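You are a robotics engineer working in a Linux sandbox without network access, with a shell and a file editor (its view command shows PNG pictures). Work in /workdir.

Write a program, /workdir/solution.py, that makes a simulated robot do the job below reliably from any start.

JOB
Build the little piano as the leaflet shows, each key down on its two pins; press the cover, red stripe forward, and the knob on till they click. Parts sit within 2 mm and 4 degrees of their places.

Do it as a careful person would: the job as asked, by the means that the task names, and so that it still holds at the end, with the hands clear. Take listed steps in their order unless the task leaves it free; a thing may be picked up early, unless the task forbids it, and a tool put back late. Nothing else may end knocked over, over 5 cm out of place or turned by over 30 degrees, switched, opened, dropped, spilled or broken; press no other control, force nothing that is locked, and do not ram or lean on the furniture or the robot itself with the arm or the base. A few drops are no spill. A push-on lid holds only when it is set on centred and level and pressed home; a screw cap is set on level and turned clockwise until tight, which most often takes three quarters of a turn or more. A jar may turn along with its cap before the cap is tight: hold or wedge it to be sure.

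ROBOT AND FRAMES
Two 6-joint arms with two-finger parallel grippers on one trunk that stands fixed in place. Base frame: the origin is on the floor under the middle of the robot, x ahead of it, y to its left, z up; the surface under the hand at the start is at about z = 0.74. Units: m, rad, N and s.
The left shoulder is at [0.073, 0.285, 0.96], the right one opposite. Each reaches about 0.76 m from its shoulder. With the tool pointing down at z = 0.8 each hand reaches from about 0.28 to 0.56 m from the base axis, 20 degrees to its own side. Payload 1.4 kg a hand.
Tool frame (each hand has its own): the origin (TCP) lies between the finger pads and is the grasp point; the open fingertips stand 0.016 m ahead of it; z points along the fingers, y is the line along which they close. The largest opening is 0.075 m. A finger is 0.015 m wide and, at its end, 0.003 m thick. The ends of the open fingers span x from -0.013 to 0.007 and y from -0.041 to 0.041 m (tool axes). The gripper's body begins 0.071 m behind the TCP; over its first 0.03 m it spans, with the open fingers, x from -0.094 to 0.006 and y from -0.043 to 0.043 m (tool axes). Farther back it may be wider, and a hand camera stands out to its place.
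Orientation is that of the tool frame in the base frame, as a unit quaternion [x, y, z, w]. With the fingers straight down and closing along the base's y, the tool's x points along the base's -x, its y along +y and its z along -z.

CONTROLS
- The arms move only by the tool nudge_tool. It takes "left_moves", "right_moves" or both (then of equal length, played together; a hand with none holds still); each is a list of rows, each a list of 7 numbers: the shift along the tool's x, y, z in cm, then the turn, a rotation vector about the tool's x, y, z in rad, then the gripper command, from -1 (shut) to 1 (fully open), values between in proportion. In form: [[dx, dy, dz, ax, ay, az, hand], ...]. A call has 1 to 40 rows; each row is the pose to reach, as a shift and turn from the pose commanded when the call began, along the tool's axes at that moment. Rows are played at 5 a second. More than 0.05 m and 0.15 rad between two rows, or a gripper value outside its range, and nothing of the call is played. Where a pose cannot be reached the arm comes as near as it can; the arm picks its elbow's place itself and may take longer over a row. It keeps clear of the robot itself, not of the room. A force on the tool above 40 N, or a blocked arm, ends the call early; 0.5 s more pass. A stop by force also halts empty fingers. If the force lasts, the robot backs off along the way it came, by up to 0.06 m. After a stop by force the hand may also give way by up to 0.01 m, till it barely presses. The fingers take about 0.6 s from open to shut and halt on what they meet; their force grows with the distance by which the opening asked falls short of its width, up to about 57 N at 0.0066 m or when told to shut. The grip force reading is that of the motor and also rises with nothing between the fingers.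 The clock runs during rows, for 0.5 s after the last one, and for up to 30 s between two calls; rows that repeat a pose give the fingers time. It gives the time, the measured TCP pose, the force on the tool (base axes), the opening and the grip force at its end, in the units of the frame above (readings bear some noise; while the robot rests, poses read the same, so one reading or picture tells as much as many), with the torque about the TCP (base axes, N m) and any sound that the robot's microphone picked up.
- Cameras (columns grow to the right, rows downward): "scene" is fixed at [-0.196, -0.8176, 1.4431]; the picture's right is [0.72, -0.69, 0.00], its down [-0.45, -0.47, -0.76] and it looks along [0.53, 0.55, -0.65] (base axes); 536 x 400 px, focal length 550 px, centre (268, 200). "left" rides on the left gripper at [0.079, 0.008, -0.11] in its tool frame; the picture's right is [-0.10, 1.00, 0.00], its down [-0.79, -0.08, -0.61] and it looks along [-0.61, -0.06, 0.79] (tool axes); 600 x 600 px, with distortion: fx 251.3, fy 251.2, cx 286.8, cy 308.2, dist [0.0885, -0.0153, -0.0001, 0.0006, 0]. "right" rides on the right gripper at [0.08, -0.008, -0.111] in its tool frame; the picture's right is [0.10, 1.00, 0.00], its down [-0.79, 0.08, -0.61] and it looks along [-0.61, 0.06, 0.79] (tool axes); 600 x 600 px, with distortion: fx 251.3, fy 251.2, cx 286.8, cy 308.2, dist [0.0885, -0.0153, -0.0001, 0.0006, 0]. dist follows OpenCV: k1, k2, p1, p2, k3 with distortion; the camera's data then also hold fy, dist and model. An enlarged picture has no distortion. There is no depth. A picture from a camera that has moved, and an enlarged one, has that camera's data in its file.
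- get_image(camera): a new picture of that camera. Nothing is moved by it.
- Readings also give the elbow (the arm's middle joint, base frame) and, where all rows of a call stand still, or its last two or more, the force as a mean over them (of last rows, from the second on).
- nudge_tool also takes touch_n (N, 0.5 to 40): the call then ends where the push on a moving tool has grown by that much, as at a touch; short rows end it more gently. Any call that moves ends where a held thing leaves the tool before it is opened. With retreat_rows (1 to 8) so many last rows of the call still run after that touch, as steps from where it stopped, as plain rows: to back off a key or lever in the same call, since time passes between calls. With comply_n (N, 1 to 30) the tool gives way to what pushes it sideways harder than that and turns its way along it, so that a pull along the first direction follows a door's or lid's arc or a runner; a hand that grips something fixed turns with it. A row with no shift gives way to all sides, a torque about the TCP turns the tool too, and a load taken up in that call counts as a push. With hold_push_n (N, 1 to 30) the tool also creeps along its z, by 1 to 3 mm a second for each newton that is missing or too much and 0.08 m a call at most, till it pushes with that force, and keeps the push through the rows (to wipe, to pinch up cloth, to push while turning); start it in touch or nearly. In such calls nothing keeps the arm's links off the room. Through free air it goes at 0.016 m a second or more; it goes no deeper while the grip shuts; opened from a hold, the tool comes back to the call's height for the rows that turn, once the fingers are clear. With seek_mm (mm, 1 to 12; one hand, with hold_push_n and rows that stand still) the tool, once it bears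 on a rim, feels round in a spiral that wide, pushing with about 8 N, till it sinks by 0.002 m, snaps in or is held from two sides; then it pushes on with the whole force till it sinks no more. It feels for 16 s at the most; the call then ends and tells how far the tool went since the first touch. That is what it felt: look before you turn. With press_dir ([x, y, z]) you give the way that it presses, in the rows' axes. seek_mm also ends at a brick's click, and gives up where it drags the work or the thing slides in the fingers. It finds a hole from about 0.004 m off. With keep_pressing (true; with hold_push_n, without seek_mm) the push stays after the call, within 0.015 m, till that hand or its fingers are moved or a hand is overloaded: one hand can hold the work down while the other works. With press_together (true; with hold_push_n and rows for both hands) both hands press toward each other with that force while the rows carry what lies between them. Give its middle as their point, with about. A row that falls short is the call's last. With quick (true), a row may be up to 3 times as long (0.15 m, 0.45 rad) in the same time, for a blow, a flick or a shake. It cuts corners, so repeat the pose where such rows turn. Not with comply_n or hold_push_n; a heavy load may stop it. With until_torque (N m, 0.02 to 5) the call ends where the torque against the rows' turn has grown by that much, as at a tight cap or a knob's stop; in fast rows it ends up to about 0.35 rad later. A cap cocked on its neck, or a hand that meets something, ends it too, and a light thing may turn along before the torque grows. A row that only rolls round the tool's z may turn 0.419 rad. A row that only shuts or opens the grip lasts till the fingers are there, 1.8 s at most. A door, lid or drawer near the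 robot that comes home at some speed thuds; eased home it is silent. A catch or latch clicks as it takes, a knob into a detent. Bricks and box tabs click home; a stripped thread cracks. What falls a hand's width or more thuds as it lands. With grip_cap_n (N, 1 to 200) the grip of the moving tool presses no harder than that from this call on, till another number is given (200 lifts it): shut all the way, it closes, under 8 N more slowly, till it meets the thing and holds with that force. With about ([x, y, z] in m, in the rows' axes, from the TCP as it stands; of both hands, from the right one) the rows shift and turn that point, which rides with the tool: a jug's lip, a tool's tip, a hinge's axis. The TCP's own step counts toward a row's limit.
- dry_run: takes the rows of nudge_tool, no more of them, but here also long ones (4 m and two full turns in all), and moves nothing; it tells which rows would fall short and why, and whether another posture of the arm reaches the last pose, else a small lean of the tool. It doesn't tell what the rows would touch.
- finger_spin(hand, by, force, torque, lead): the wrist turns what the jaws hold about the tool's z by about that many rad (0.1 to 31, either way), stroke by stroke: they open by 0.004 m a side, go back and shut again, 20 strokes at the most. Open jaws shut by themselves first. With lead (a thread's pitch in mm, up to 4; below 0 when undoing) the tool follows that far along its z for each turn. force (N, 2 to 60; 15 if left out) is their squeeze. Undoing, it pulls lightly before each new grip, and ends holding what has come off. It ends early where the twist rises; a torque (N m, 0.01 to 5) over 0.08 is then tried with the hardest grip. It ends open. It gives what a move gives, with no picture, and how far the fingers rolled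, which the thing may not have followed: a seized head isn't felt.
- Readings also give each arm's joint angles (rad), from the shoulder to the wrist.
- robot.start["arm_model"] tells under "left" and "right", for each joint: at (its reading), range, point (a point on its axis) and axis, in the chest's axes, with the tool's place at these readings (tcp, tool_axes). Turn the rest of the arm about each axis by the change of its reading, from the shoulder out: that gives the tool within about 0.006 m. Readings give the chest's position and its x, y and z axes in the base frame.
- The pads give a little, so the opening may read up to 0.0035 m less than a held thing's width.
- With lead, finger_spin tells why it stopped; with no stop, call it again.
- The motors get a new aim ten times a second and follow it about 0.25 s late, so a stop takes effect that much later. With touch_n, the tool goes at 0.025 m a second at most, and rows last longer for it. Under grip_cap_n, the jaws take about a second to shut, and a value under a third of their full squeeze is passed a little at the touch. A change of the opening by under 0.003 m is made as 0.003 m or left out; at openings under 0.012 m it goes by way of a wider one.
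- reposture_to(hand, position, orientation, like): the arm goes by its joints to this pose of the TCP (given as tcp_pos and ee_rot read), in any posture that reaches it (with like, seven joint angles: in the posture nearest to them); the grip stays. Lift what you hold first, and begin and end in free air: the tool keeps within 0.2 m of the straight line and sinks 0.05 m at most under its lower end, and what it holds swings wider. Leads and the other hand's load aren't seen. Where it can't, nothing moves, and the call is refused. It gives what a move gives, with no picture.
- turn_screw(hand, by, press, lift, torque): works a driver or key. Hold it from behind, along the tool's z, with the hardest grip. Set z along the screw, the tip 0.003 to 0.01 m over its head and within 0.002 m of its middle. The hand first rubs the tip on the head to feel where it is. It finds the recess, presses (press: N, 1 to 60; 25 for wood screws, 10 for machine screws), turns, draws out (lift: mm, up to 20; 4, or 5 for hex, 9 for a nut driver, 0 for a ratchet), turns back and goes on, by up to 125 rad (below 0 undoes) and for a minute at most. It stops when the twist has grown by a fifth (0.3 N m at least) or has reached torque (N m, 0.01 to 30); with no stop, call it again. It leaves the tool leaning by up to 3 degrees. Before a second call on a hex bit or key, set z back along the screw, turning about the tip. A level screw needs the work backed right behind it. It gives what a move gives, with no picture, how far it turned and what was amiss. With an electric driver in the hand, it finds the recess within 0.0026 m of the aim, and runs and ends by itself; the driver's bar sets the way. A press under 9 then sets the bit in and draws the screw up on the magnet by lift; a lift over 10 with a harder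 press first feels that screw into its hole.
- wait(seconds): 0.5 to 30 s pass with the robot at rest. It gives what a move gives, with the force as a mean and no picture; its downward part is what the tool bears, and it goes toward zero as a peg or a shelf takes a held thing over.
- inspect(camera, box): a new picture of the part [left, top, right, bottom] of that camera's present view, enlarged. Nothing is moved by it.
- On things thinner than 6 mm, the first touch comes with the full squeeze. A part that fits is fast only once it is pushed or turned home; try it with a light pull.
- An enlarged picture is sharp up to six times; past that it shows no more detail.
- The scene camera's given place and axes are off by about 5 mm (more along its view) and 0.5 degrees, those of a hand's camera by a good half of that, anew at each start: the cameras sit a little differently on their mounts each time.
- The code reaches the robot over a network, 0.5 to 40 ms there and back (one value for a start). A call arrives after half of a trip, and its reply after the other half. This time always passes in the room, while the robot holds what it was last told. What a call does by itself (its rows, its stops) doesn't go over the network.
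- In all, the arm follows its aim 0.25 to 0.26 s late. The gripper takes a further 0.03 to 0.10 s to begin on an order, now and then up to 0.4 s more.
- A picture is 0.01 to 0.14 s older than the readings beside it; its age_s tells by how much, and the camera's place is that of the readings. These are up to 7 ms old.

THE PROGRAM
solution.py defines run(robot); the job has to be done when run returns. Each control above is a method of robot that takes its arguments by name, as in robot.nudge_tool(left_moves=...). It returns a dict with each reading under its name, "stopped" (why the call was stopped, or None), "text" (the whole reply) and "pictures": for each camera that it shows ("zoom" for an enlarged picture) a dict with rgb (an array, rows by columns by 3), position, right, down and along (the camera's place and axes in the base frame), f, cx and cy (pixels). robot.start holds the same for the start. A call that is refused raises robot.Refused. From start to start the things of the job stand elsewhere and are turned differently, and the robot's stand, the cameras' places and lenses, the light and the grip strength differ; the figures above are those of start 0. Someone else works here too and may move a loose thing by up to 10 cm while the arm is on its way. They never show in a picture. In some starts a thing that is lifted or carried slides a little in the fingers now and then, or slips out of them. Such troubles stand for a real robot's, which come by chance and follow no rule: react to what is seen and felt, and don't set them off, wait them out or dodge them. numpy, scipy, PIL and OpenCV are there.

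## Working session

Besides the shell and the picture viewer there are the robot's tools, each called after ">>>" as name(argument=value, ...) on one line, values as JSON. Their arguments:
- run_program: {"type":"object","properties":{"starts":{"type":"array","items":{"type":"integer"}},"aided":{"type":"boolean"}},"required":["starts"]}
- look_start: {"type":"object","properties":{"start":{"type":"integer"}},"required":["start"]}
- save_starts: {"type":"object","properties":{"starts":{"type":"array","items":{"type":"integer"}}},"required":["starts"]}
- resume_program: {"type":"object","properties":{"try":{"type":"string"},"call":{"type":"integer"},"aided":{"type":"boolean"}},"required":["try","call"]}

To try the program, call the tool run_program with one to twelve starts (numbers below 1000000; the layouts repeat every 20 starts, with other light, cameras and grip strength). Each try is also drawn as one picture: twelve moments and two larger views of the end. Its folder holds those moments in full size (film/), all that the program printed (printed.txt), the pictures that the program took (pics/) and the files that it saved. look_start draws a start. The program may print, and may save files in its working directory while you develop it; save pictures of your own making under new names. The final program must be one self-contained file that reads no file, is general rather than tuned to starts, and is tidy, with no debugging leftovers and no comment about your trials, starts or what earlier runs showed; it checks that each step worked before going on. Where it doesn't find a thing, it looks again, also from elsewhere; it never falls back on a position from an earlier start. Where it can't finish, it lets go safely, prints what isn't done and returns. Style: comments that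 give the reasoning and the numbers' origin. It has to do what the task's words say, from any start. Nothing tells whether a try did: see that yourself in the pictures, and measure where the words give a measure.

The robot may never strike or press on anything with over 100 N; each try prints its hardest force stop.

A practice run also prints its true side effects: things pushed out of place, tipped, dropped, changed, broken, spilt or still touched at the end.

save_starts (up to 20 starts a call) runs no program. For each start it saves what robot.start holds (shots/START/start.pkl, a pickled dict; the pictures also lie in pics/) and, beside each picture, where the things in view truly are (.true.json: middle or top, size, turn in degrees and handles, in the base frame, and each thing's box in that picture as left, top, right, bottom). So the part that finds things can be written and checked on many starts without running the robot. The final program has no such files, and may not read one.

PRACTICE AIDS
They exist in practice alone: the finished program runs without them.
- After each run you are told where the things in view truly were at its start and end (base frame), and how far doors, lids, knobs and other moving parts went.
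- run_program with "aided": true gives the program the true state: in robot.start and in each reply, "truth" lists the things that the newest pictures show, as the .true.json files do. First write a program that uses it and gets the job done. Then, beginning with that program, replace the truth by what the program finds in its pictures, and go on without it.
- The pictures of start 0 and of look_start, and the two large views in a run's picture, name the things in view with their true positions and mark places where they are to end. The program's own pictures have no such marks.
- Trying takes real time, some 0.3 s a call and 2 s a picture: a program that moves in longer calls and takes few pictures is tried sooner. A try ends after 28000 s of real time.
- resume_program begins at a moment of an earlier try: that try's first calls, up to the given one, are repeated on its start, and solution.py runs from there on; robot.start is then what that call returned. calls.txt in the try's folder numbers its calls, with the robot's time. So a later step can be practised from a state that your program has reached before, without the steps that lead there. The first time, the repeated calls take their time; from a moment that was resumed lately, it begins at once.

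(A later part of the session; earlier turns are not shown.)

```bash
cd /workdir; wc -l src/*.py; python3 dev/lg.py 042 | head -150
```

```text
   79 src/a_geom.py
   35 src/b_pic.py
  288 src/c_fit.py
  123 src/d_things.py
  236 src/e_arm.py
  212 src/f_look.py
  186 src/g_bench.py
  164 src/h_plan.py
  464 src/i_work.py
   14 src/j_run.py
   22 src/y_dev.py
   21 src/z_run.py
 1844 total
== 042_start33
cal [1.3 2.1 2.2] ssssssssstroke right 29/29 
C right b0 p10 s0 c0.3 !again0.03 S S
D left b0 p0 s0 c0.0 !again0.27 S
E right b0 p10 s0 c0.3 !again0.00
E right b0 p10 s0 c0.3 !again0.03 S S
E right b0 p10 s0 c0.3 !again0.04 S S
E right b0 p10 s0 c0.3 !again0.02 S S
E right b0 p10 s0 c0.3 !again0.03 S S
E right b0 p10 s0 c0.3 z3.7! z0.2... G. f0.5
G right b0 p10 s-6 c0.6 !again0.05
G right b0 p20 s0 c1.4 z2.7! z-0.5.. G. f-0.1
A right b0 p20 s-11 c2.3 !again0.15
A right b0 p28 s-6 c2.9 z6.7! z2.7! z1.1... G. f0.2
top C right b0 p0 s0 c0.0 z-0.6 !hold[68.0, 47.7, 0.4, -0.2, 0.8, -0.4, 0.0, -0.0]... G. f0.3
knob left b0 p0 s0 c0.0 z-0.2... G....! G![0.0, 0.1, -0.4, 9.8, 1.1, 1.0, 10.9] .... G![0.0, -0.0, 1.8, 9.8, 0.8, 0.4, 6.3] . P1
quiet: 10
== 042_start34
cal [1.2 1.5 2.5] sssssssssstroke left 22/22 
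B right b0 p0 s-6 c0.3 !PLAY right None None 75.00 ['t: 477.7', "right hand out of reach, approached as far as the arm can: row 18 (row 18: the arm would meet the robot's bod !PLAY right None None 32.80 ['t: 482.1', "right hand out of reach, approached as far as the arm can: row 7 (row 7: the arm would meet the robot's body; !PLAY right None None 32.80 ['t: 483.8', "right hand out of reach, approached as far as the arm can: row 1 (row 1: the arm would meet the robot's body; z26.7! !PLAY right None None 32.80 ['t: 485.3', "right hand out of reach, approached as far as the arm can: row 1 (row 1: the arm would meet the robot's body; !PLAY right None None 32.80 ['t: 488.0', "right hand out of reach, approached as far as the arm can: row 7 (row 7: the arm would meet the robot's body; !PLAY right None None 32.80 ['t: 489.5', "right hand out of reach, approached as far as the arm can: row 1 (row 1: the arm would meet the robot's body; z28.0! !PLAY right None None 32.80 ['t: 491.0', "right hand out of reach, approached as far as the arm can: row 1 (row 1: the arm would meet the robot's body; !PLAY right None None 32.80 ['t: 493.7', "right hand out of reach, approached as far as the arm can: row 7 (row 7: the arm would meet the robot's body; !PLAY right None None 32.80 ['t: 495.2', "right hand out of reach, approached as far as the arm can: row 1 (row 1: the arm would meet the robot's body; z27.6!
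B right b0 p0 s-6 c0.3 !PLAY right None None 32.00 ['t: 508.8', "right hand out of reach, approached as far as the arm can: row 13 (row 13: the arm would meet the robot's bod !PLAY right None None 32.00 ['t: 510.6', "right hand out of reach, approached as far as the arm can: row 1 (row 1: the arm would meet the robot's body; z19.7! !PLAY right None None 32.00 ['t: 512.1', "right hand out of reach, approached as far as the arm can: row 1 (row 1: the arm would meet the robot's body; !PLAY right None None 32.00 ['t: 515.0', "right hand out of reach, approached as far as the arm can: row 8 (row 8: the arm would meet the robot's body; !PLAY right None None 32.00 ['t: 516.5', "right hand out of reach, approached as far as the arm can: row 1 (row 1: the arm would meet the robot's body; z26.4! !PLAY right None None 32.00 ['t: 518.0', "right hand out of reach, approached as far as the arm can: row 1 (row 1: the arm would meet the robot's body; !PLAY right None None 32.00 ['t: 521.0', "right hand out of reach, approached as far as the arm can: row 8 (row 8: the arm would meet the robot's body; !PLAY right None None 32.00 ['t: 522.5', "right hand out of reach, approached as far as the arm can: row 1 (row 1: the arm would meet the robot's body; z26.4!
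B right b0 p0 s-6 c0.3 !PLAY right None None 32.00 ['t: 537.9', "right hand out of reach, approached as far as the arm can: row 2 (row 2: the arm would meet the robot's body; z16.9! z-0.6... G. f-0.6
top C right b0 p0 s0 c0.0 !again0.03 S S
sharp right b1 p0 s0 c0.0 z-0.8 !set down [ 328.  -353.8  744.     0.     0.   -30. ]
cover right b1 p0 s0 c0.0 z0.1... G....! G![0.0, 0.4, -0.7, 6.5, 0.4, -0.7, 7.1] .... G![0.0, 0.9, -1.1, 6.7, 0.9, -0.7, 7.2] .... G![0.0, -0.2, -2.2, 7.2, -0.2, -1.1, 9.2] ... G![0.0, -0.1, -0.3, 7.6, -0.1, -0.1, 6.6] ..... G![0.0, 0.2, -0.5, 7.0, 0.1, -1.0, 7.6] . !set down [ 387.4 -212.4  744.     0.     0.   180. ]
cover right b1 p0 s0 c0.0 z-0.6... G....! G![0.0, 1.0, 1.2, 6.7, 1.0, 0.4, 7.2] ... G![0.0, 0.7, 0.9, 6.5, 0.7, -0.3, 7.4] .... G![0.0, -0.8, 0.6, 8.1, -0.8, 0.3, 8.5] . P1
quiet: 13
== 042_start35
cal [1.1 1.4 1.5] sssssssstroke left 8/8 stroke left 4/4 stroke left 4/4 
D left b0 p0 s0 c0.0 z3.0! z1.1... G. f0.8
quiet: 14
== 042_start36
cal [1.2 1.5 1.6] sssssssstroke right 34/34 
F right b0 p28 s-6 c2.9 z-3.8! z6.9! z4.0!.. G. f0.3
G right b0 p20 s-6 c1.6 z4.8! z5.1! z4.3!... G. f0.2
A left b0 p0 s0 c0.0 z-0.4 !set down [ 364.8  119.   744.    -0.    -0.  -150. ]
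cover right b1 p-10 s0 c0.3 z0.2... G....! G![1.9, 0.6, 0.2, 7.7, 0.6, -0.6, 7.7] .... G![0.0, -0.1, -0.4, 5.8, -0.2, -1.1, 4.3] .... G![0.07, -0.7, -0.8, 6.6, -0.7, -0.2, 5.9] .... G![0.05, -0.4, 0.6, 5.5, -0.4, 0.4, 4.7] .... G![0.05, -0.8, 0.8, 7.2, -0.8, 0.8, 6.0] . !set down [ 437.2 -377.6  744.     0.     0.   180. ]
knob left b0 p10 s0 c0.3 z4.9! z4.8! z4.9!... G. P1
quiet: 12
== 042_start37
cal [1.6 2.7 3.1] sssssssssssstroke left 39/52 stroke left 16/16 stroke left 4/4 
C left b0 p0 s0 c0.0 z-0.7 !PLAY left stopped in row 17 (left hand): the held thing left the tool; the commanded pose is now the measured one None 0.00 ['t: 279.3', "left joints  !SLIPPED [ 374.4   60.4  832.     2.7 -179.5   -1. ] S S S S S S S S S S S S S S S S S S S S S S S S S S S S S S S S S !STUCK the C is not to be found
quiet: 0
== 042_start38
cal [1.3 1.9 2.5] ssssssssstroke right 31/33 
B right b0 p0 s-6 c0.3 !again0.09 S S
B right b0 p0 s-6 c0.3 !PLAY right None None 31.80 ['t: 542.1', "right hand out of reach, approached as far as the arm can: row 4 (row 4: the arm would meet the robot's body; !PLAY right None None 31.80 ['t: 543.6', "right hand out of reach, approached as far as the arm can: row 1 (row 1: the arm would meet the robot's body; z30.4! !PLAY right None None 31.80 ['t: 545.0', "right hand out of reach, approached as far as the arm can: row 1 (row 1: the arm would meet the robot's body; !PLAY right None None 31.80 ['t: 547.1', "right hand out of reach, approached as far as the arm can: row 4 (row 4: the arm would meet the robot's body; !PLAY right None None 31.80 ['t: 548.5', "right hand out of reach, approached as far as the arm can: row 1 (row 1: the arm would meet the robot's body; z31.7! !PLAY right None None 31.80 ['t: 550.0', "right hand out of reach, approached as far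 as the arm can: row 1 (row 1: the arm would meet the robot's body; !PLAY right None None 31.80 ['t: 552.0', "right hand out of reach, approached as far as the arm can: row 4 (row 4: the arm would meet the robot's body; !PLAY right None None 31.80 ['t: 553.5', "right hand out of reach, approached as far as the arm can: row 1 (row 1: the arm would meet the robot's body; z31.5!
B right b0 p0 s-6 c0.3 !PLAY right None None 32.00 ['t: 564.7', "right hand out of reach, approached as far as the arm can: row 4 (row 4: the arm would meet the robot's body; !PLAY right None None 32.00 ['t: 566.2', "right hand out of reach, approached as far as the arm can: row 1 (row 1: the arm would meet the robot's body; z32.9! !PLAY right None None 32.00 ['t: 567.6', "right hand out of reach, approached as far as the arm can: row 1 (row 1: the arm would meet the robot's body; !PLAY right None None 32.00 ['t: 569.7', "right hand out of reach, approached as far as the arm can: row 4 (row 4: the arm would meet the robot's body; !PLAY right None None 32.00 ['t: 571.1', "right hand out of reach, approached as far as the arm can: row 1 (row 1: the arm would meet the robot's body; z31.6! !PLAY right None None 32.00 ['t: 572.6', "right hand out of reach, approached as far as the arm can: row 1 (row 1: the arm would meet the robot's body; !PLAY right None None 32.00 ['t: 574.6', "right hand out of reach, approached as far as the arm can: row 4 (row 4: the arm would meet the robot's body; !PLAY right None None 32.00 ['t: 576.1', "right hand out of reach, approached as far as the arm can: row 1 (row 1: the arm would meet the robot's body; z31.8!
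B right b0 p0 s-6 c0.3 !PLAY right None None 32.00 ['t: 587.6', "right hand out of reach, approached as far as the arm can: row 4 (row 4: the arm would meet the robot's body; !PLAY right None None 32.00 ['t: 589.1', "right hand out of reach, approached as far as the arm can: row 1 (row 1: the arm would meet the robot's body; z32.4! !PLAY right None None 32.00 ['t: 590.5', "right hand out of reach, approached as far as the arm can: row 1 (row 1: the arm would meet the robot's body; !PLAY right None None 32.00 ['t: 592.6', "right hand out of reach, approached as far as the arm can: row 4 (row 4: the arm would meet the robot's body; !PLAY right None None 32.00 ['t: 594.1', "right hand out of reach, approached as far as the arm can: row 1 (row 1: the arm would meet the robot's body; z32.1! !PLAY right None None 32.00 ['t: 595.5', "right hand out of reach, approached as far as the arm can: row 1 (row 1: the arm would meet the robot's body; !PLAY right None None 32.00 ['t: 597.6', "right hand out of reach, approached as far as the arm can: row 4 (row 4: the arm would meet the robot's body; !PLAY right None None 32.00 ['t: 599.0', "right hand out of reach, approached as far as the arm can: row 1 (row 1: the arm would meet the robot's body; z31.9!
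B right b0 p0 s-6 c0.3 !PLAY right None None 32.00 ['t: 610.5', "right hand out of reach, approached as far as the arm can: row 4 (row 4: the arm would meet the robot's body; !PLAY right None None 32.00 ['t: 612.0', "right hand out of reach, approached as far as the arm can: row 1 (row 1: the arm would meet the robot's body; z32.8! !PLAY right None None 32.00 ['t: 613.4', "right hand out of reach, approached as far as the arm can: row 1 (row 1: the arm would meet the robot's body; !PLAY right None None 32.00 ['t: 615.5', "right hand out of reach, approached as far as the arm can: row 4 (row 4: the arm would meet the robot's body; !PLAY right None None 32.00 ['t: 616.9', "right hand out of reach, approached as far as the arm can: row 1 (row 1: the arm would meet the robot's body; z32.3! !PLAY right None None 32.00 ['t: 618.3', "right hand out of reach, approached as far as the arm can: row 1 (row 1: the arm would meet the robot's body; !PLAY right None None 32.00 ['t: 620.4', "right hand out of reach, approached as far as the arm can: row 4 (row 4: the arm would meet the robot's body; !PLAY right None None 32.00 ['t: 621.8', "right hand out of reach, approached as far as the arm can: row 1 (row 1: the arm would meet the robot's body; z32.6!
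B right b0 p0 s-6 c0.3 !PLAY right None None 32.00 ['t: 633.2', "right hand out of reach, approached as far as the arm can: row 4 (row 4: the arm would meet the robot's body; !PLAY right None None 32.00 ['t: 634.7', "right hand out of reach, approached as far as the arm can: row 1 (row 1: the arm would meet the robot's body; z30.6! !PLAY right None None 32.00 ['t: 636.1', "right hand out of reach, approached as far as the arm can: row 1 (row 1: the arm would meet the robot's body; !PLAY right None None 32.00 ['t: 638.2', "right hand out of reach, approached as far as the arm can: row 4 (row 4: the arm would meet the robot's body; !PLAY right None None 32.00 ['t: 639.6', "right hand out of reach, approached as far as the arm can: row 1 (row 1: the arm would meet the robot's body; z32.0! !PLAY right None None 32.00 ['t: 641.1', "right hand out of reach, approached as far as the arm can: row 1 (row 1: the arm would meet the robot's body; !PLAY right None None 32.00 ['t: 643.1', "right hand out of reach, approached as far as the arm can: row 4 (row 4: the arm would meet the robot's body; !PLAY right None None 32.00 ['t: 644.5', "right hand out of reach, approached as far as the arm can: row 1 (row 1: the arm would meet the robot's body; z31.7!
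B right b0 p0 s-6 c0.3 !PLAY right None None 32.00 ['t: 656.0', "right hand out of reach, approached as far as the arm can: row 4 (row 4: the arm would meet the robot's body; !PLAY right None None 32.00 ['t: 657.5', "right hand out of reach, approached as far as the arm can: row 1 (row 1: the arm would meet the robot's body; z34.7! !PLAY right None None 32.00 ['t: 658.9', "right hand out of reach, approached as far as the arm can: row 1 (row 1: the arm would meet the robot's body; !PLAY right None None 32.00 ['t: 661.0', "right hand out of reach, approached as far as the arm can: row 4 (row 4: the arm would meet the robot's body; !PLAY right None None 32.00 ['t: 662.4', "right hand out of reach, approached as far as the arm can: row 1 (row 1: the arm would meet the robot's body; z31.7! !PLAY right None None 32.00 ['t: 663.8', "right hand out of reach, approached as far as the arm can: row 1 (row 1: the arm would meet the robot's body; !PLAY right None None 32.00 ['t: 665.9', "right hand out of reach, approached as far as the arm can: row 4 (row 4: the arm would meet the robot's body; !PLAY right None None 32.00 ['t: 667.3', "right hand out of reach, approached as far as the arm can: row 1 (row 1: the arm would meet the robot's body; z31.0!
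B right b0 p0 s-6 c0.3 !PLAY right None None 32.00 ['t: 678.8', "right hand out of reach, approached as far as the arm can: row 4 (row 4: the arm would meet the robot's body; !PLAY right None None 32.00 ['t: 680.3', "right hand out of reach, approached as far as the arm can: row 1 (row 1: the arm would meet the robot's body; z31.5! !PLAY right None None 32.00 ['t: 681.7', "right hand out of reach, approached as far as the arm can: row 1 (row 1: the arm would meet the robot's body; !PLAY right None None 32.00 ['t: 684.0', "right hand out of reach, approached as far as the arm can: row 4 (row 4: the arm would meet the robot's body; !PLAY right None None 32.00 ['t: 685.4', "right hand out of reach, approached as far as the arm can: row 1 (row 1: the arm would meet the robot's body; z31.5! !PLAY right None None 32.00 ['t: 686.8', "right hand out of reach, approached as far as the arm can: row 1 (row 1: the arm would meet the robot's body; !PLAY right None None 32.00 ['t: 688.9', "right hand out of reach, approached as far as the arm can: row 4 (row 4: the arm would meet the robot's body; !PLAY right None None 32.00 ['t: 690.3', "right hand out of reach, approached as far as the arm can: row 1 (row 1: the arm would meet the robot's body; z32.8!
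B right b0 p0 s-6 c0.3 !PLAY right None None 32.00 ['t: 701.7', "right hand out of reach, approached as far as the arm can: row 4 (row 4: the arm would meet the robot's body; !PLAY right None None 32.00 ['t: 703.2', "right hand out of reach, approached as far as the arm can: row 1 (row 1: the arm would meet the robot's body; z33.3! !PLAY right None None 32.00 ['t: 704.7', "right hand out of reach, approached as far as the arm can: row 1 (row 1: the arm would meet the robot's body; !PLAY right None None 32.00 ['t: 706.7', "right hand out of reach, approached as far as the arm can: row 4 (row 4: the arm would meet the robot's body; !PLAY right None None 32.00 ['t: 708.2', "right hand out of reach, approached as far as the arm can: row 1 (row 1: the arm would meet the robot's body; z31.5! !PLAY right None None 32.00 ['t: 709.6', "right hand out of reach, approached as far as the arm can: row 1 (row 1: the arm would meet the robot's body; !PLAY right None None 32.00 ['t: 711.6', "right hand out of reach, approached as far as the arm can: row 4 (row 4: the arm would meet the robot's body; !PLAY right None None 32.00 ['t: 713.1', "right hand out of reach, approached as far as the arm can: row 1 (row 1: the arm would meet the robot's body; z31.4!
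B right b0 p0 s-6 c0.3 !PLAY right None None 32.00 ['t: 724.4', "right hand out of reach, approached as far as the arm can: row 4 (row 4: the arm would meet the robot's body; !PLAY right None None 32.00 ['t: 725.9', "right hand out of reach, approached as far as the arm can: row 1 (row 1: the arm would meet the robot's body; z32.1! !PLAY right None None 32.00 ['t: 727.3', "right hand out of reach, approached as far as the arm can: row 1 (row 1: the arm would meet the robot's body; !PLAY right None None 32.00 ['t: 729.4', "right hand out of reach, approached as far as the arm can: row 4 (row 4: the arm would meet the robot's body; !PLAY right None None 32.00 ['t: 730.8', "right hand out of reach, approached as far as the arm can: row 1 (row 1: the arm would meet the robot's body; z31.9! !PLAY right None None 32.00 ['t: 732.2', "right hand out of reach, approached as far as the arm can: row 1 (row 1: the arm would meet the robot's body; !PLAY right None None 32.00 ['t: 734.3', "right hand out of reach, approached as far as the arm can: row 4 (row 4: the arm would meet the robot's body; !PLAY right None None 32.00 ['t: 735.7', "right hand out of reach, approached as far as the arm can: row 1 (row 1: the arm would meet the robot's body; z31.8!
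B right b0 p0 s-6 c0.3 !PLAY right None None 32.00 ['t: 747.2', "right hand out of reach, approached as far as the arm can: row 4 (row 4: the arm would meet the robot's body; !PLAY right None None 32.00 ['t: 748.7', "right hand out of reach, approached as far as the arm can: row 1 (row 1: the arm would meet the robot's body; z31.8! !PLAY right None None 32.00 ['t: 750.1', "right hand out of reach, approached as far as the arm can: row 1 (row 1: the arm would meet the robot's body; !PLAY right None None 32.00 ['t: 752.1', "right hand out of reach, approached as far as the arm can: row 4 (row 4: the arm would meet the robot's body; !PLAY right None None 32.00 ['t: 753.6', "right hand out of reach, approached as far as the arm can: row 1 (row 1: the arm would meet the robot's body; z31.5! !PLAY right None None 32.00 ['t: 755.0', "right hand out of reach, approached as far as the arm can: row 1 (row 1: the arm would meet the robot's body; !PLAY right None None 32.00 ['t: 757.1', "right hand out of reach, approached as far as the arm can: row 4 (row 4: the arm would meet the robot's body; !PLAY right None None 32.00 ['t: 758.5', "right hand out of reach, approached as far as the arm can: row 1 (row 1: the arm would meet the robot's body; z30.9!
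B right b0 p0 s-6 c0.3 !PLAY right None None 32.00 ['t: 769.9', "right hand out of reach, approached as far as the arm can: row 4 (row 4: the arm would meet the robot's body; !PLAY right None None 32.00 ['t: 771.4', "right hand out of reach, approached as far as the arm can: row 1 (row 1: the arm would meet the robot's body; z32.7! !PLAY right None None 32.00 ['t: 773.0', "right hand out of reach, approached as far as the arm can: row 1 (row 1: the arm would meet the robot's body; !PLAY right None None 32.00 ['t: 775.0', "right hand out of reach, approached as far as the arm can: row 4 (row 4: the arm would meet the robot's body; !PLAY right None None 32.00 ['t: 776.5', "right hand out of reach, approached as far as the arm can: row 1 (row 1: the arm would meet the robot's body; z31.4! !PLAY right None None 32.00 ['t: 777.9', "right hand out of reach, approached as far as the arm can: row 1 (row 1: the arm would meet the robot's body; !PLAY right None None 32.00 ['t: 779.9', "right hand out of reach, approached as far as the arm can: row 4 (row 4: the arm would meet the robot's body; !PLAY right None None 32.00 ['t: 781.4', "right hand out of reach, approached as far as the arm can: row 1 (row 1: the arm would meet the robot's body; z31.1! !STUCK the B would not go in
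quiet: 6
== 042_start39
cal [1.2 1.8 2.1] sssssssstroke right 30/30 
C left b0 p0 s0 c0.0 !again0.12 S S
F left b0 p0 s0 c0.0 !again0.14
G left b0 p0 s0 c0.0 !again0.08
A left b0 p0 s0 c0.0 !again0.14 S S
B right b0 p0 s-6 c0.3 !closer0.02 z0.0 !hold[58.4, 14.6, 0.0, -0.3, 0.0, 0.2, 0.9, 0.1] !hold[56.8, 13.2, -0.1, -0.8, 1.1, -0.2, 0.9, 0.2] !hold[56.5, 9.3, -0.0, -0.8, 1.0, -0.2, 0.9, 0.2] !hold[55.7, 10.7, -0.1, -1.1, 1.6, -0.6, 0.9, 0.2] !hold[57.2, 10.9, 0.0, -1.4, 1.9, -0.9, 0.9, 0.1] !hold[58.5, 6.2, 0.0, -0.9, 1.0, -0.4, 0.9, 0.1] !set down [ 272.   163.1  744.    -0.    -0.  -120. ]
B right b0 p0 s6 c0.3 !again0.12 S S
B right b0 p0 s6 c0.3 z0.6 !hold[83.2, 75.9, 0.1, 0.0, 4.6, 0.0, 0.4, 0.2]... G. f-0.4
sharp right b0 p0 s0 c0.0 !again0.44
sharp right b0 p0 s0 c0.0 z-0.5 !hold[93.1, 81.8, -0.0, -3.1, 7.8, -2.5, 0.2, -0.2].. G. f0.2
sharp right b0 p0 s0 c0.0 !closer0.46 z0.3... G. f-0.1
knob left b0 p0 s0 c0.0 z-2.0! z0.5... G. P1
quiet: 11
== 042_start51
cal [1.4 1.8 2.4] ssssssssstroke right 24/37 stroke right 15/15 
sharp right b0 p20 s0 c1.4 z-1.1.. G.....! G![10.03, -2.6, -1.0, 11.0, -2.9, -1.0, 10.8] . f0.3
sharp right b0 p0 s0 c0.0 !closer0.54 z-0.1.... G. f0.1
cover right b1 p20 s-16 c3.3 z1.6 !hold[28.9, 72.7, -1.5, 0.3, -3.1, -0.3, 0.8, 0.7] !hold[36.3, 71.8, -0.6, 0.3, -3.1, -0.3, 0.8, 0.7] !hold[29.9, 70.4, -1.8, 0.3, -3.1, -0.3, 0.8, 0.7] !hold[31.4, 69.8, -0.9, 0.3, -3.1, -0.3, 0.7, 0.7] !hold[31.1, 69.7, -0.9, 0.3, -3.1, -0.2, 0.7, 0.7] !hold[33.3, 70.4, -0.7, 0.3, -3.1, -0.2, 0.7, 0.7] !set down [ 486.6 -253.9  744.     0.     0.   180. ]
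knob left b0 p20 s0 c1.4 z-3.3! z1.9... G. P1
quiet: 12
```

```bash
cd /workdir; cat src/i_work.py
```

```text
# ----------------------------------------------------------------------------------------
# Handling
# ----------------------------------------------------------------------------------------

TIP = np.array([[0, 0, FINGERTIP]])
TIP_CORNERS = np.array([(x, 0, z) for x, z in ((6, 16), (-4.4, 16), (-11.7, 8.7))])
PRESS = 28.                 # N; push fits need up to 30, and the arm presses a little harder than told
# The bed is dragged by a cheek, between the pins: hold, width, cost.
HANDLES = [((-117.4, 14, 20), 44.8, 0.), ((101.4, 14, 20), 12.8, 1.)]


def squared(grasp, part):
    """The grasp once the pads have drawn the part to their middle and set it square."""
    y = np.cross(part.long_axis, (0, 0, 1))
    y *= np.sign(y @ grasp[:3, 1])
    z = unit(grasp[:3, 2] - y * (y @ grasp[:3, 2]))
    return pose(np.array([np.cross(y, z), y, z]).T, grasp[:3, 3] - y * (y @ grasp[:3, 3]))


def hole_errors(part, T):
    """Where each hole is, from where it belongs; T is the part's pose from its seat."""
    return apply(T, part.holes) - part.holes


class Worker(Planner):
    # -- the bed

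    def track_bed(self, view, others=(), pictures=None):
        """Measures the bed from nearby; False if it is not where it was."""
        pivot = apply(inv(self.bed), view.arm.tool[:3, 3]) * [1, 1, 0] + [0, 0, KEY_LEVEL]
        for spread, reaches in (([3, 3, 2, .008, .008, .015], (8, 5, 3, 2)), ([12, 12, 3, .01, .01, .06], (20, *WIDE))):
            fit = view.fit(self.piano, self.bed, spread, others, reaches, pivot=pivot, pictures=pictures)
            log('   bed', fit.shares * 100, brief(inv(self.bed) @ fit.pose))  #D
            keep('bed', view, pictures or [view.picture], len(self.piano), self.bed, fit.pose, fit.score, view.arm.part and view.arm.part.name, view.arm.grasp)  #D
            if fit.score > FAIR:
                self.bed = fit.pose
                return True
        return False

    def bed_path(self, goal):
        """Poses that lead the bed to goal. It is turned where its corners (154 mm out) have room."""
        start, end = apply(self.bed, BED_MIDDLE), apply(goal, BED_MIDDLE)
        yaw = yaw_of(self.bed)
        angle = wrap(yaw_of(goal) - yaw)
        stops = [(*start, yaw), (*end, yaw + angle)]
        if abs(angle) > 15 * DEG:
            y = np.concatenate([seen.outline[:, 1] for seen in self.loose])
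            right, left = y[y < start[1]].max(initial=-1e3) + 180, y[y > start[1]].min(initial=1e3) - 180
            hub = max(end[0], self.near + 135), np.clip(end[1], right, left) if right < left else (left + right) / 2, end[2]
            stops[1:1] = [(*hub, yaw), (*hub, yaw + angle)]
        path = []
        for a, b in zip(np.array(stops), np.array(stops[1:])):
            count = math.ceil(max(np.linalg.norm(b[:2] - a[:2]) / 10, abs(b[3] - a[3]) / 0.07, 1))
            path += [flat(*a + (b - a) * (i + 1) / count) @ shift(*-BED_MIDDLE) for i in range(count)]
        return path

    def best_stroke(self, path):
        """The arm and grasp that carry the bed farthest along path, with the width there and that part of path."""
        options = []
        for arm, (hold, width, cost), heading, pitch in product(self.arms, HANDLES, (90 * DEG, -90 * DEG), PITCHES[:5]):
            grasp = grasp_pose(hold, heading, pitch)
            clear = takewhile(lambda T: arm.clearance(T @ grasp) > 15, [self.bed] + path)
            strains = list(takewhile(math.isfinite, (self.strain(arm, T @ grasp) for T in clear)))
            if len(strains) > 1:
                cost += (pitch / 0.3) ** 2 + np.mean(strains) + (len(strains) <= len(path)) * (12 - 8 * len(strains) / len(path))
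                options.append((cost, arm, grasp, width, path[:len(strains) - 1]))
        return min(options, key=lambda option: option[0])[1:] if options else None

    def drag_bed(self, goal):
        """One stroke toward goal; True if the hand went all the way. The bed slides on its feet."""
        whole = self.bed_path(goal)
        stroke = self.best_stroke(whole)
        if not stroke:
            return False
        arm, grasp, width, path = stroke
        log('stroke', arm.side, width, brief(grasp), len(path), len(whole))  #D
        self.go(arm, shift(z=HOVER) @ self.bed @ grasp)
        arm.jaws(width + 18)
        before = self.bed
        if not self.track_bed(View(arm)) or np.linalg.norm(untwist(inv(before) @ self.bed)[:3]) > 15:
            return False
        arm.settle(shift(z=20) @ self.bed @ grasp, TIP, (3, 4), 3)
        arm.glide(self.bed @ grasp, 4.)
        arm.jaws(0)
        if abs(arm.width - width + 1.5) < 4:
            grasp = inv(self.bed) @ arm.tool
            goals = [arm.joints(T @ grasp) for T in path]
            arm.play(goals + goals[-1:])
            for _ in range(0 if arm.halted else 3):     # the soft arm trails under the bed's friction
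                lag = goals[-1] - arm.q
                log('   lag', lag * 1e3, arm.reply[arm.side + '_wrist_force'])  #D
                arm.play([arm.solve(arm.command)[0] + 0.7 * np.clip(lag, -0.05, 0.05)] * 3)
            arm.play([arm.q] * 3)
            moved = arm.tool @ inv(grasp)
            self.bed = flat(*moved[:2, 3], self.bed[2, 3], yaw_of(moved))
        arm.jaws(width + 14)
        arm.glide(shift(z=30) @ arm.tool, 6.)
        self.rise(arm, CLEAR_HEIGHT)
        return len(path) == len(whole)

    def place_bed(self):
        """Turns the bed to face the robot, where both arms reach it well."""
        cost, beyond = self.bed_costs(STEPS), np.zeros(3)
        for _ in range(6):
            least, goal = self.best_bed_pose(cost)
            log('bed at', brief(self.bed), cost(self.bed), 'goal', brief(goal), least, beyond)  #D
            if cost(self.bed) < least + 1.5:
                break
            complete = self.drag_bed(shift(*beyond) @ goal)
            self.seek_bed()
            if complete:        # the hand gives under the bed's friction, so the next stroke aims beyond
                beyond[:2] = np.clip(beyond + 0.8 * (apply(goal, BED_MIDDLE) - apply(self.bed, BED_MIDDLE)), -16, 16)[:2]

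    # -- picking up

    def see_again(self, way):
        """Looks at the part that the hand hovers over. False if it no longer lies as it did."""
        seen, view = way.seen, View(way.arm)
        again = view.examine(seen.part, seen.pose, self.obstacles, (0, -6, 6))
        log('   again', again.score, again.lead, brief(inv(seen.pose) @ again.pose), again.pose[2, 3])  #D
        if again.score < GOOD:
            seen.views = 0
            return False
        same_way = seen.part.round or again.pose[:3, 1] @ seen.pose[:3, 1] > 0
        if not same_way and again.lead < seen.lead / 2:
            again.pose, same_way = reversed_pose(seen.part, again.pose), True
        seen.pose, seen.lead = again.pose, max(seen.lead, again.lead)
        if seen.part not in (COVER, KNOB):
            seen.rim = view.rim_contrast(seen.part, seen.pose)
            log('   rim', seen.rim)  #D
        return same_way

    def see_closer(self, way):
        """A last look from just above the part, which takes out what the arm erred on its way down."""
        seen, view = way.seen, View(way.arm)
        pictures = [view.close_up(apply(seen.pose, seen.part.shape.corners))]
        starts = view.likely_slips(pictures[0], seen.pose, SHARP.middle, 0.01)[:1] if seen.part is SHARP else [np.eye(4)]
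        spread = np.r_[1.5 + 2.5 * seen.part.long_axis[:2], 1.5, .005, .005, 1e-3 if seen.part.round else .01]
        fit = view.fit(seen.part.body, seen.pose, spread, self.obstacles, WIDE[1:] if seen.part in WHITES else NARROW, starts, seen.part.middle, pictures)
        log('   closer', fit.score, brief(inv(seen.pose) @ fit.pose))  #D
        keep('closer', view, pictures, seen.part.name, seen.pose, fit.pose, fit.score)  #D
        if fit.score > FAIR:
            seen.pose = fit.pose
        return fit.shares.max() > GOOD      # its sides are still where they were

    def let_go(self, arm, room):
        """Opens the fingers by room and lifts them off the part."""
        width, arm.part = arm.part.width, None
        arm.jaws(width + room)
        arm.glide(shift(z=30) @ arm.tool, 4.)

    def pick(self, way):
        """Picks a part up; False if that failed."""
        arm, seen, part = way.arm, way.seen, way.seen.part
        room = np.clip(self.finger_room(seen) - 6, 7, 20)       # a finger is up to 6 mm thick there
        log('pick', part.name, way.note, 'room', room)  #D
        self.go(arm, shift(z=HOVER) @ way.pick)
        arm.jaws(part.width + room)
        if not self.see_again(way):
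            return False
        above = shift(z=part.high[2] - part.hold[2] + 5)
        arm.settle(above @ way.pick, TIP, (room / 6, 4), 4)
        if not self.see_closer(way):
            return False
        for tolerance in (1.8, 2.3, math.inf):
            arm.glide(way.pick, 3.)
            log('   at pick', (apply(arm.tool, TIP) - apply(way.pick, TIP))[0])  #D
            if abs((apply(arm.tool, TIP) - apply(way.pick, TIP))[0, 2]) < tolerance:
                break
            arm.glide(above @ way.pick, 4.)
            arm.settle(above @ way.pick, TIP, (room / 6, 2), 3)
        grasp = squared(inv(way.pick @ inv(way.approach)) @ arm.tool, part)
        if way.slant:
            arm.jaws(part.width + 0.5)      # tips the part square to the pads before they press hard
        arm.jaws(0)
        arm.part, arm.grasp = part, grasp
        log('   width', arm.width, brief(grasp))  #D
        if not -5 < arm.width - part.width < 2.5:
            self.let_go(arm, room)
            return False
        gripped = arm.tool
        arm.glide(shift(z=25) @ gripped, 4.)
        if self.tray_hangs(way):
            arm.glide(gripped, 4.)
            self.let_go(arm, room)
            self.prise(way, gripped @ inv(grasp))
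            return False
        self.loose.remove(seen)
        return True

    def tray_hangs(self, way):
        """Whether a rim that ran under the key's rear hole is still there now that the key is lifted."""
        arm, seen = way.arm, way.seen
        if seen.rim < 0.11 or seen.prised > 4:      # shadows alone stay below 0.1
            return False
        steps = View(arm).rim_steps(seen.part, arm.tool @ inv(arm.grasp), 55)
        log('   hangs', seen.rim, np.linalg.norm(steps, axis=2).max(1) * 100)  #D
        return np.linalg.norm(steps, axis=2).max() > 0.6 * seen.rim

    def prise(self, way, T):
        """Works a key at T up off the rim that is wedged in its rear hole.

        The fingertips stand on the rim and grip it there. Rolled about one of them, it comes up
        by about 3 mm, and the tray feels no pull.
        """
        arm, part = way.arm, way.seen.part

        def rolled(tool, side, angle):
            pivot = pose(T[:3, :3], apply(tool, TIP)[0]) @ shift(side * (part.width / 2 + 3))
            return pivot @ turn(y=side * angle) @ inv(pivot) @ tool

        options = product([T @ grasp_pose((0, REAR_PIN, RIM), 90 * DEG, pitch) for pitch in PITCHES[:3]], (-1, 1))
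        tool, side = max(options, key=lambda option: min(0.7, *(arm.margin(rolled(*option, angle)) for angle in (0, 0.6))))
        log('   prise', brief(inv(T) @ tool), side, [round(arm.margin(rolled(tool, side, a)), 2) for a in (0, 0.6)])  #D
        arm.settle(shift(z=17) @ tool, TIP, (1.5, 3), 3)
        arm.glide(shift(z=-7) @ tool, 3.)
        arm.jaws(0)
        tool = arm.tool
        arm.part, arm.grasp = part, inv(T) @ tool
        log('   on rim', apply(inv(T) @ tool, TIP), arm.width)  #D
        lead = np.zeros(2)          # against the soft arm's drift, which would drag the tray
        for angle, height in ((0.2, -4), (0.4, -4), (0.6, -4), (0.6, 6), (0.4, 6), (0.2, 6), (0, 6), (0, 4)):
            goal = rolled(tool, side, angle)
            arm.glide(shift(*lead, height) @ goal)
            lead += 0.5 * (apply(goal, TIP) - apply(arm.tool, TIP))[0, :2]
        self.let_go(arm, 9)
        way.seen.prised += 1

    def fit_held(self, view, pictures):
        """Measures how the part sits in the fingers. It can slide along them and swing between them."""
        arm, part = view.arm, view.arm.part
        guess, pivot = arm.tool @ inv(arm.grasp), apply(arm.grasp, (0, 0, 10))
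        along, across = part.long_axis, np.abs(np.cross(part.long_axis, (0, 0, 1)))

        def spread(slide, sink, swing):
            return np.r_[0.6 + slide * along + (0, 0, sink), ((0.01 + swing * across)[:2]), 1e-3 if part.round else 0.01]

        if part is SHARP:
            fit = max((view.fit(part.body, guess, spread(6, 1, 0.05), (), (3, 2, 2), [start], pivot, pictures[1:])
                       for start in view.likely_slips(pictures[1], guess, pivot, 0.45)[:4]), key=lambda fit: fit.support.prod())
        else:
            fit = view.fit(part.body, guess, spread(1.5, 0.5, 0.007), self.obstacles, WIDE[1:], pivot=pivot, pictures=pictures)
            log('   held', fit.shares * 100, fit.support, brief(inv(guess) @ fit.pose))  #D
            if fit.score < 0.65:
                starts = [shift(*pivot) @ turn(*angle * across) @ shift(*slide * along - pivot)
                          for angle in (0, 0.1, -0.1, 0.2, -0.2, 0.35, -0.35) for slide in (0, 6, -6)]
                moved = view.fit(part.body, guess, spread(8, 3, 0.2), self.obstacles, WIDE[1:], starts, pivot, pictures)
                fit = moved if moved.shares.sum() > fit.shares.sum() + 0.25 else fit      # chance gains less
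        log('   hold', fit.shares * 100, fit.support, brief(inv(guess) @ fit.pose))  #D
        keep('held', view, pictures, part.name, guess, fit.pose, fit.score)  #D
        if fit.score > FAIR:
            arm.grasp = inv(fit.pose) @ arm.tool
        return fit.score > FAIR

    def set_down(self, arm, spot):
        """Lays the held part down on spot. False if something is in the way there."""
        T = spot.pose @ arm.grasp
        log('set down', brief(spot.pose))  #D
        self.go(arm, shift(z=HOVER) @ T)
        arm.settle(shift(z=20) @ T, TIP, (3, 4), 2)
        arm.glide(shift(z=-1) @ T)
        if arm.tool[2, 3] > T[2, 3] + 6:
            self.rise(arm, CLEAR_HEIGHT)
            return False
        lying = arm.tool @ inv(arm.grasp)
        spot.pose, spot.views = flat(*lying[:2, 3], LEVEL, yaw_of(lying)), 2
        self.loose.append(spot)
        self.let_go(arm, 12)
        return True

    def put_aside(self, arm):
        """Lays the held part down on the nearest free spot within reach."""
        held = Sighting(arm.part, arm.tool @ inv(arm.grasp), 1.)
        spots = sorted(self.spots(held), key=lambda spot: self.strain(arm, spot.pose @ arm.grasp)
                       + 0.002 * np.linalg.norm(spot.middle - held.middle))
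        for spot in spots[:40:10]:
            if self.strain(arm, spot.pose @ arm.grasp) < math.inf and self.set_down(arm, spot):
                return
        raise Stuck("there is no room to lay the %s down" % arm.part.name)

    # -- putting in

    def over(self, arm, seat, height):
        """The tool's pose that holds its part height above seat."""
        return self.bed @ seat @ shift(z=height) @ arm.grasp

    def within_reach(self, arm, seat):
        """Whether the held part can be put in. Leaning by over 35 degrees, the hand would meet the piano."""
        poses = [self.over(arm, seat, height) for height in (0, 40)]
        return min(map(arm.margin, poses)) > 0 and -poses[0][2, 2] > math.cos(35 * DEG)

    def hover(self, arm, seat):
        """Where the held part is looked at. A sharp shows best against the white of E and F."""
        height = HOVER - 10
        if arm.part is SHARP:
            eye = apply(arm.grasp, arm.mount[:3, 3])
            front = SHARP.low[1] + (SHARP.low[1] - eye[1]) * (height - KEY_HEIGHT) / eye[2]
            T = self.over(arm, shift(-PITCH, -54 - front, KEY_LEVEL), height)
            if arm.margin(T) > 0:
                return T
        return self.over(arm, seat, height)

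    def measure(self, arm, seat, refit=True):
        """The held part's hole errors, with it and the bed seen in the same pictures.

        None if either is not seen.
        """
        view, corners = View(arm), arm.part.shape.corners
        pictures = [view.picture, view.close_up(apply(arm.tool @ inv(arm.grasp), corners[corners[:, 1] > -45]))]
        if not self.track_bed(view, arm.load, pictures):
            self.rise(arm, CLEAR_HEIGHT)
            self.seek_bed()
            return None
        if refit and not self.fit_held(view, pictures):
            return None
        errors = hole_errors(arm.part, inv(self.bed @ seat) @ arm.tool @ inv(arm.grasp))
        log('  holes', errors.ravel())  #D
        return errors

    def line_up(self, arm, seat):
        """Brings the holes right over their pins, whose points catch within about 1.5 mm."""
        part = arm.part
        height = part.pins.max() + 4
        for n in range(8):
            if not self.within_reach(arm, seat):
                return False
            arm.settle(self.over(arm, seat, height), apply(inv(arm.grasp), part.holes), (0.5 if n else 2.5, 1.5), 4)
            errors = None if arm.halted else self.measure(arm, seat, part is not SHARP)
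            if errors is None:
                return False
            if np.linalg.norm(errors[:, :2], axis=1).max() < 0.7 + 0.07 * n and np.abs(errors[:, 2] - height).max() < 2.5:
                return True
        return False

    def lower(self, arm, seat):
        """Slides the part down its pins as far as the fingers have room. True if it is on all of them."""
        part = arm.part
        height = max(0., part.beside + 0.7 - seat[2, 3] - apply(arm.grasp, TIP_CORNERS)[:, 2].min())
        arm.glide(self.over(arm, seat, height))
        log('   glide', height, hole_errors(part, inv(self.bed @ seat) @ arm.tool @ inv(arm.grasp)).ravel(), arm.reply[arm.side + '_wrist_force'])  #D
        errors = self.measure(arm, seat, part is not SHARP)
        if errors is None:
            return False
        # A pin that is not yet well inside its hole has to be right under it.
        allowed = np.where(errors[:, 2] < part.pins - 3, 2.5, 1.2)
        return (errors[:, 2] < height + 4.5).all() and (np.linalg.norm(errors[:, :2], axis=1) < allowed).all()

    def insert(self, arm, seat):
        """Brings the held part onto its pins. If it catches, it is tried again a little to the side."""
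        for dx, dy in ((0, 0), (0, 0), (0, 1.2), (0, -1.2), (0.8, 0), (-0.8, 0)):
            aim = seat @ shift(dx, dy)
            if arm.halted or not self.within_reach(arm, seat):
                return False
            self.go(arm, self.hover(arm, seat))
            if self.measure(arm, seat) is not None and self.line_up(arm, aim):
                if self.lower(arm, aim):
                    return True
                arm.glide(shift(z=25) @ arm.tool, 3.)
        return False

    # -- making sure

    def feel(self, arm, part, seat, grasp, point, force=0.):
        """How high a point of a part's top stands above its place, felt with shut fingertips.

        They are aimed 6 mm too low, which makes some 4 N; with force they then press that hard.
        """
        T = self.bed @ seat @ pose(grasp[:3, :3], (*point[:2], part.high[2])) @ shift(z=-FINGERTIP)
        arm.jaws(0)
        if np.linalg.norm((apply(arm.tool, TIP) - apply(T, TIP))[0, :2]) > 4:
            self.go(arm, shift(z=35) @ T)
            arm.settle(shift(z=20) @ T, TIP, (2, 3), 3)
        lowest = apply(T, TIP_CORNERS)[:, 2].min() - apply(T, TIP)[0, 2]
        arm.glide(shift(z=-6 - lowest) @ T, 3.)
        if force:
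            arm.press(force)
        height = apply(inv(self.bed @ seat) @ arm.tool, TIP_CORNERS)[:, 2].min() - part.high[2]
        log('  felt', height, arm.clicks, arm.reply[arm.side + '_wrist_force'])  #D
        arm.glide(shift(z=25) @ arm.tool, 6.)
        return height

    def seat_part(self, arm, seat):
        """Lets go of the part that is on its pins and sees it home.

        None if it is home, else how high it has stayed above its seat.
        """
        part, grasp = arm.part, arm.grasp
        if part not in (COVER, KNOB):
            self.let_go(arm, 7)
            height = self.feel(arm, part, seat, grasp, (0, apply(grasp, TIP)[0, 1]))
            return None if abs(height) < 2.5 else height        # on a pin's point it stands 5 mm or more higher
        arm.clicks = 0
        arm.press(PRESS)
        log('  pressed', arm.clicks, hole_errors(part, inv(self.bed @ seat) @ arm.tool @ inv(grasp)).ravel())  #D
        self.let_go(arm, 7)
        for point in [*part.holes * 0.8, part.hold]:
            if not arm.clicks:
                height = self.feel(arm, part, seat, grasp, point, PRESS + 2)
        return None if arm.clicks else height

    def take_back(self, arm, part, grasp, T):
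        """Grips a part that has stayed on top of its pins, at about T, and lifts it off."""
        arm.jaws(part.width + 9)
        arm.settle(shift(z=25) @ T @ grasp, TIP, (1.5, 3), 3)
        arm.glide(T @ grasp, 3.)
        arm.part, arm.grasp = part, squared(inv(T) @ arm.tool, part)
        arm.jaws(0)
        arm.glide(shift(z=30) @ arm.tool, 3.)

    def put_in(self, arm, seat):
        """Puts the held part in its seat; failing that, it is laid aside."""
        part = arm.part
        for _ in range(3):
            if not self.insert(arm, seat):
                break
            grasp = arm.grasp
            height = self.seat_part(arm, seat)
            if height is None:
                return True
            self.take_back(arm, part, grasp, self.bed @ seat @ shift(z=max(height, 0)))
        self.put_aside(arm)
        return False

    def add(self, part, seat):
        """One step of the leaflet."""
        for _ in range(12):
            if not self.sightings(part) and not self.seek([part], [seen.middle[:2] for seen in self.loose if seen.part is part]):
                raise Stuck("the %s is not to be found" % part.name)
            target, spot = self.bed @ seat, None
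            way = min((self.best_way(self.ways_to_pick(seen), target) for seen in self.sightings(part)),
                      key=lambda option: option[0])[1]
            if way is None:
                way, spot = self.best_detour(self.sightings(part)[0], target)
            if way is None:
                raise Stuck("the %s cannot be brought to its place" % part.name)
            arm = way.arm
            try:
                if not self.pick(way):
                    continue
                if spot:
                    if not self.set_down(arm, spot):
                        self.put_aside(arm)
                elif self.put_in(arm, seat):
                    self.piano.append((part.shape, seat))
                    return
            except Slipped:
                log('SLIPPED', brief(arm.tool))  #D
                lost = Sighting(part, arm.tool @ inv(arm.grasp), 0.)
                lost.views, arm.part = 0, None
                self.loose.append(lost)
                arm.jaws(FULL_OPENING)
        raise Stuck("the %s would not go in" % part.name)

    def withdraw(self):
        """Lays down whatever is still held, and takes both hands away from the work."""
        for arm in self.arms:
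            if arm.part:
                with suppress(Stuck, Slipped):
                    self.put_aside(arm)
                arm.part = None
            arm.jaws(max(arm.width, 30))
            self.park(arm)
```

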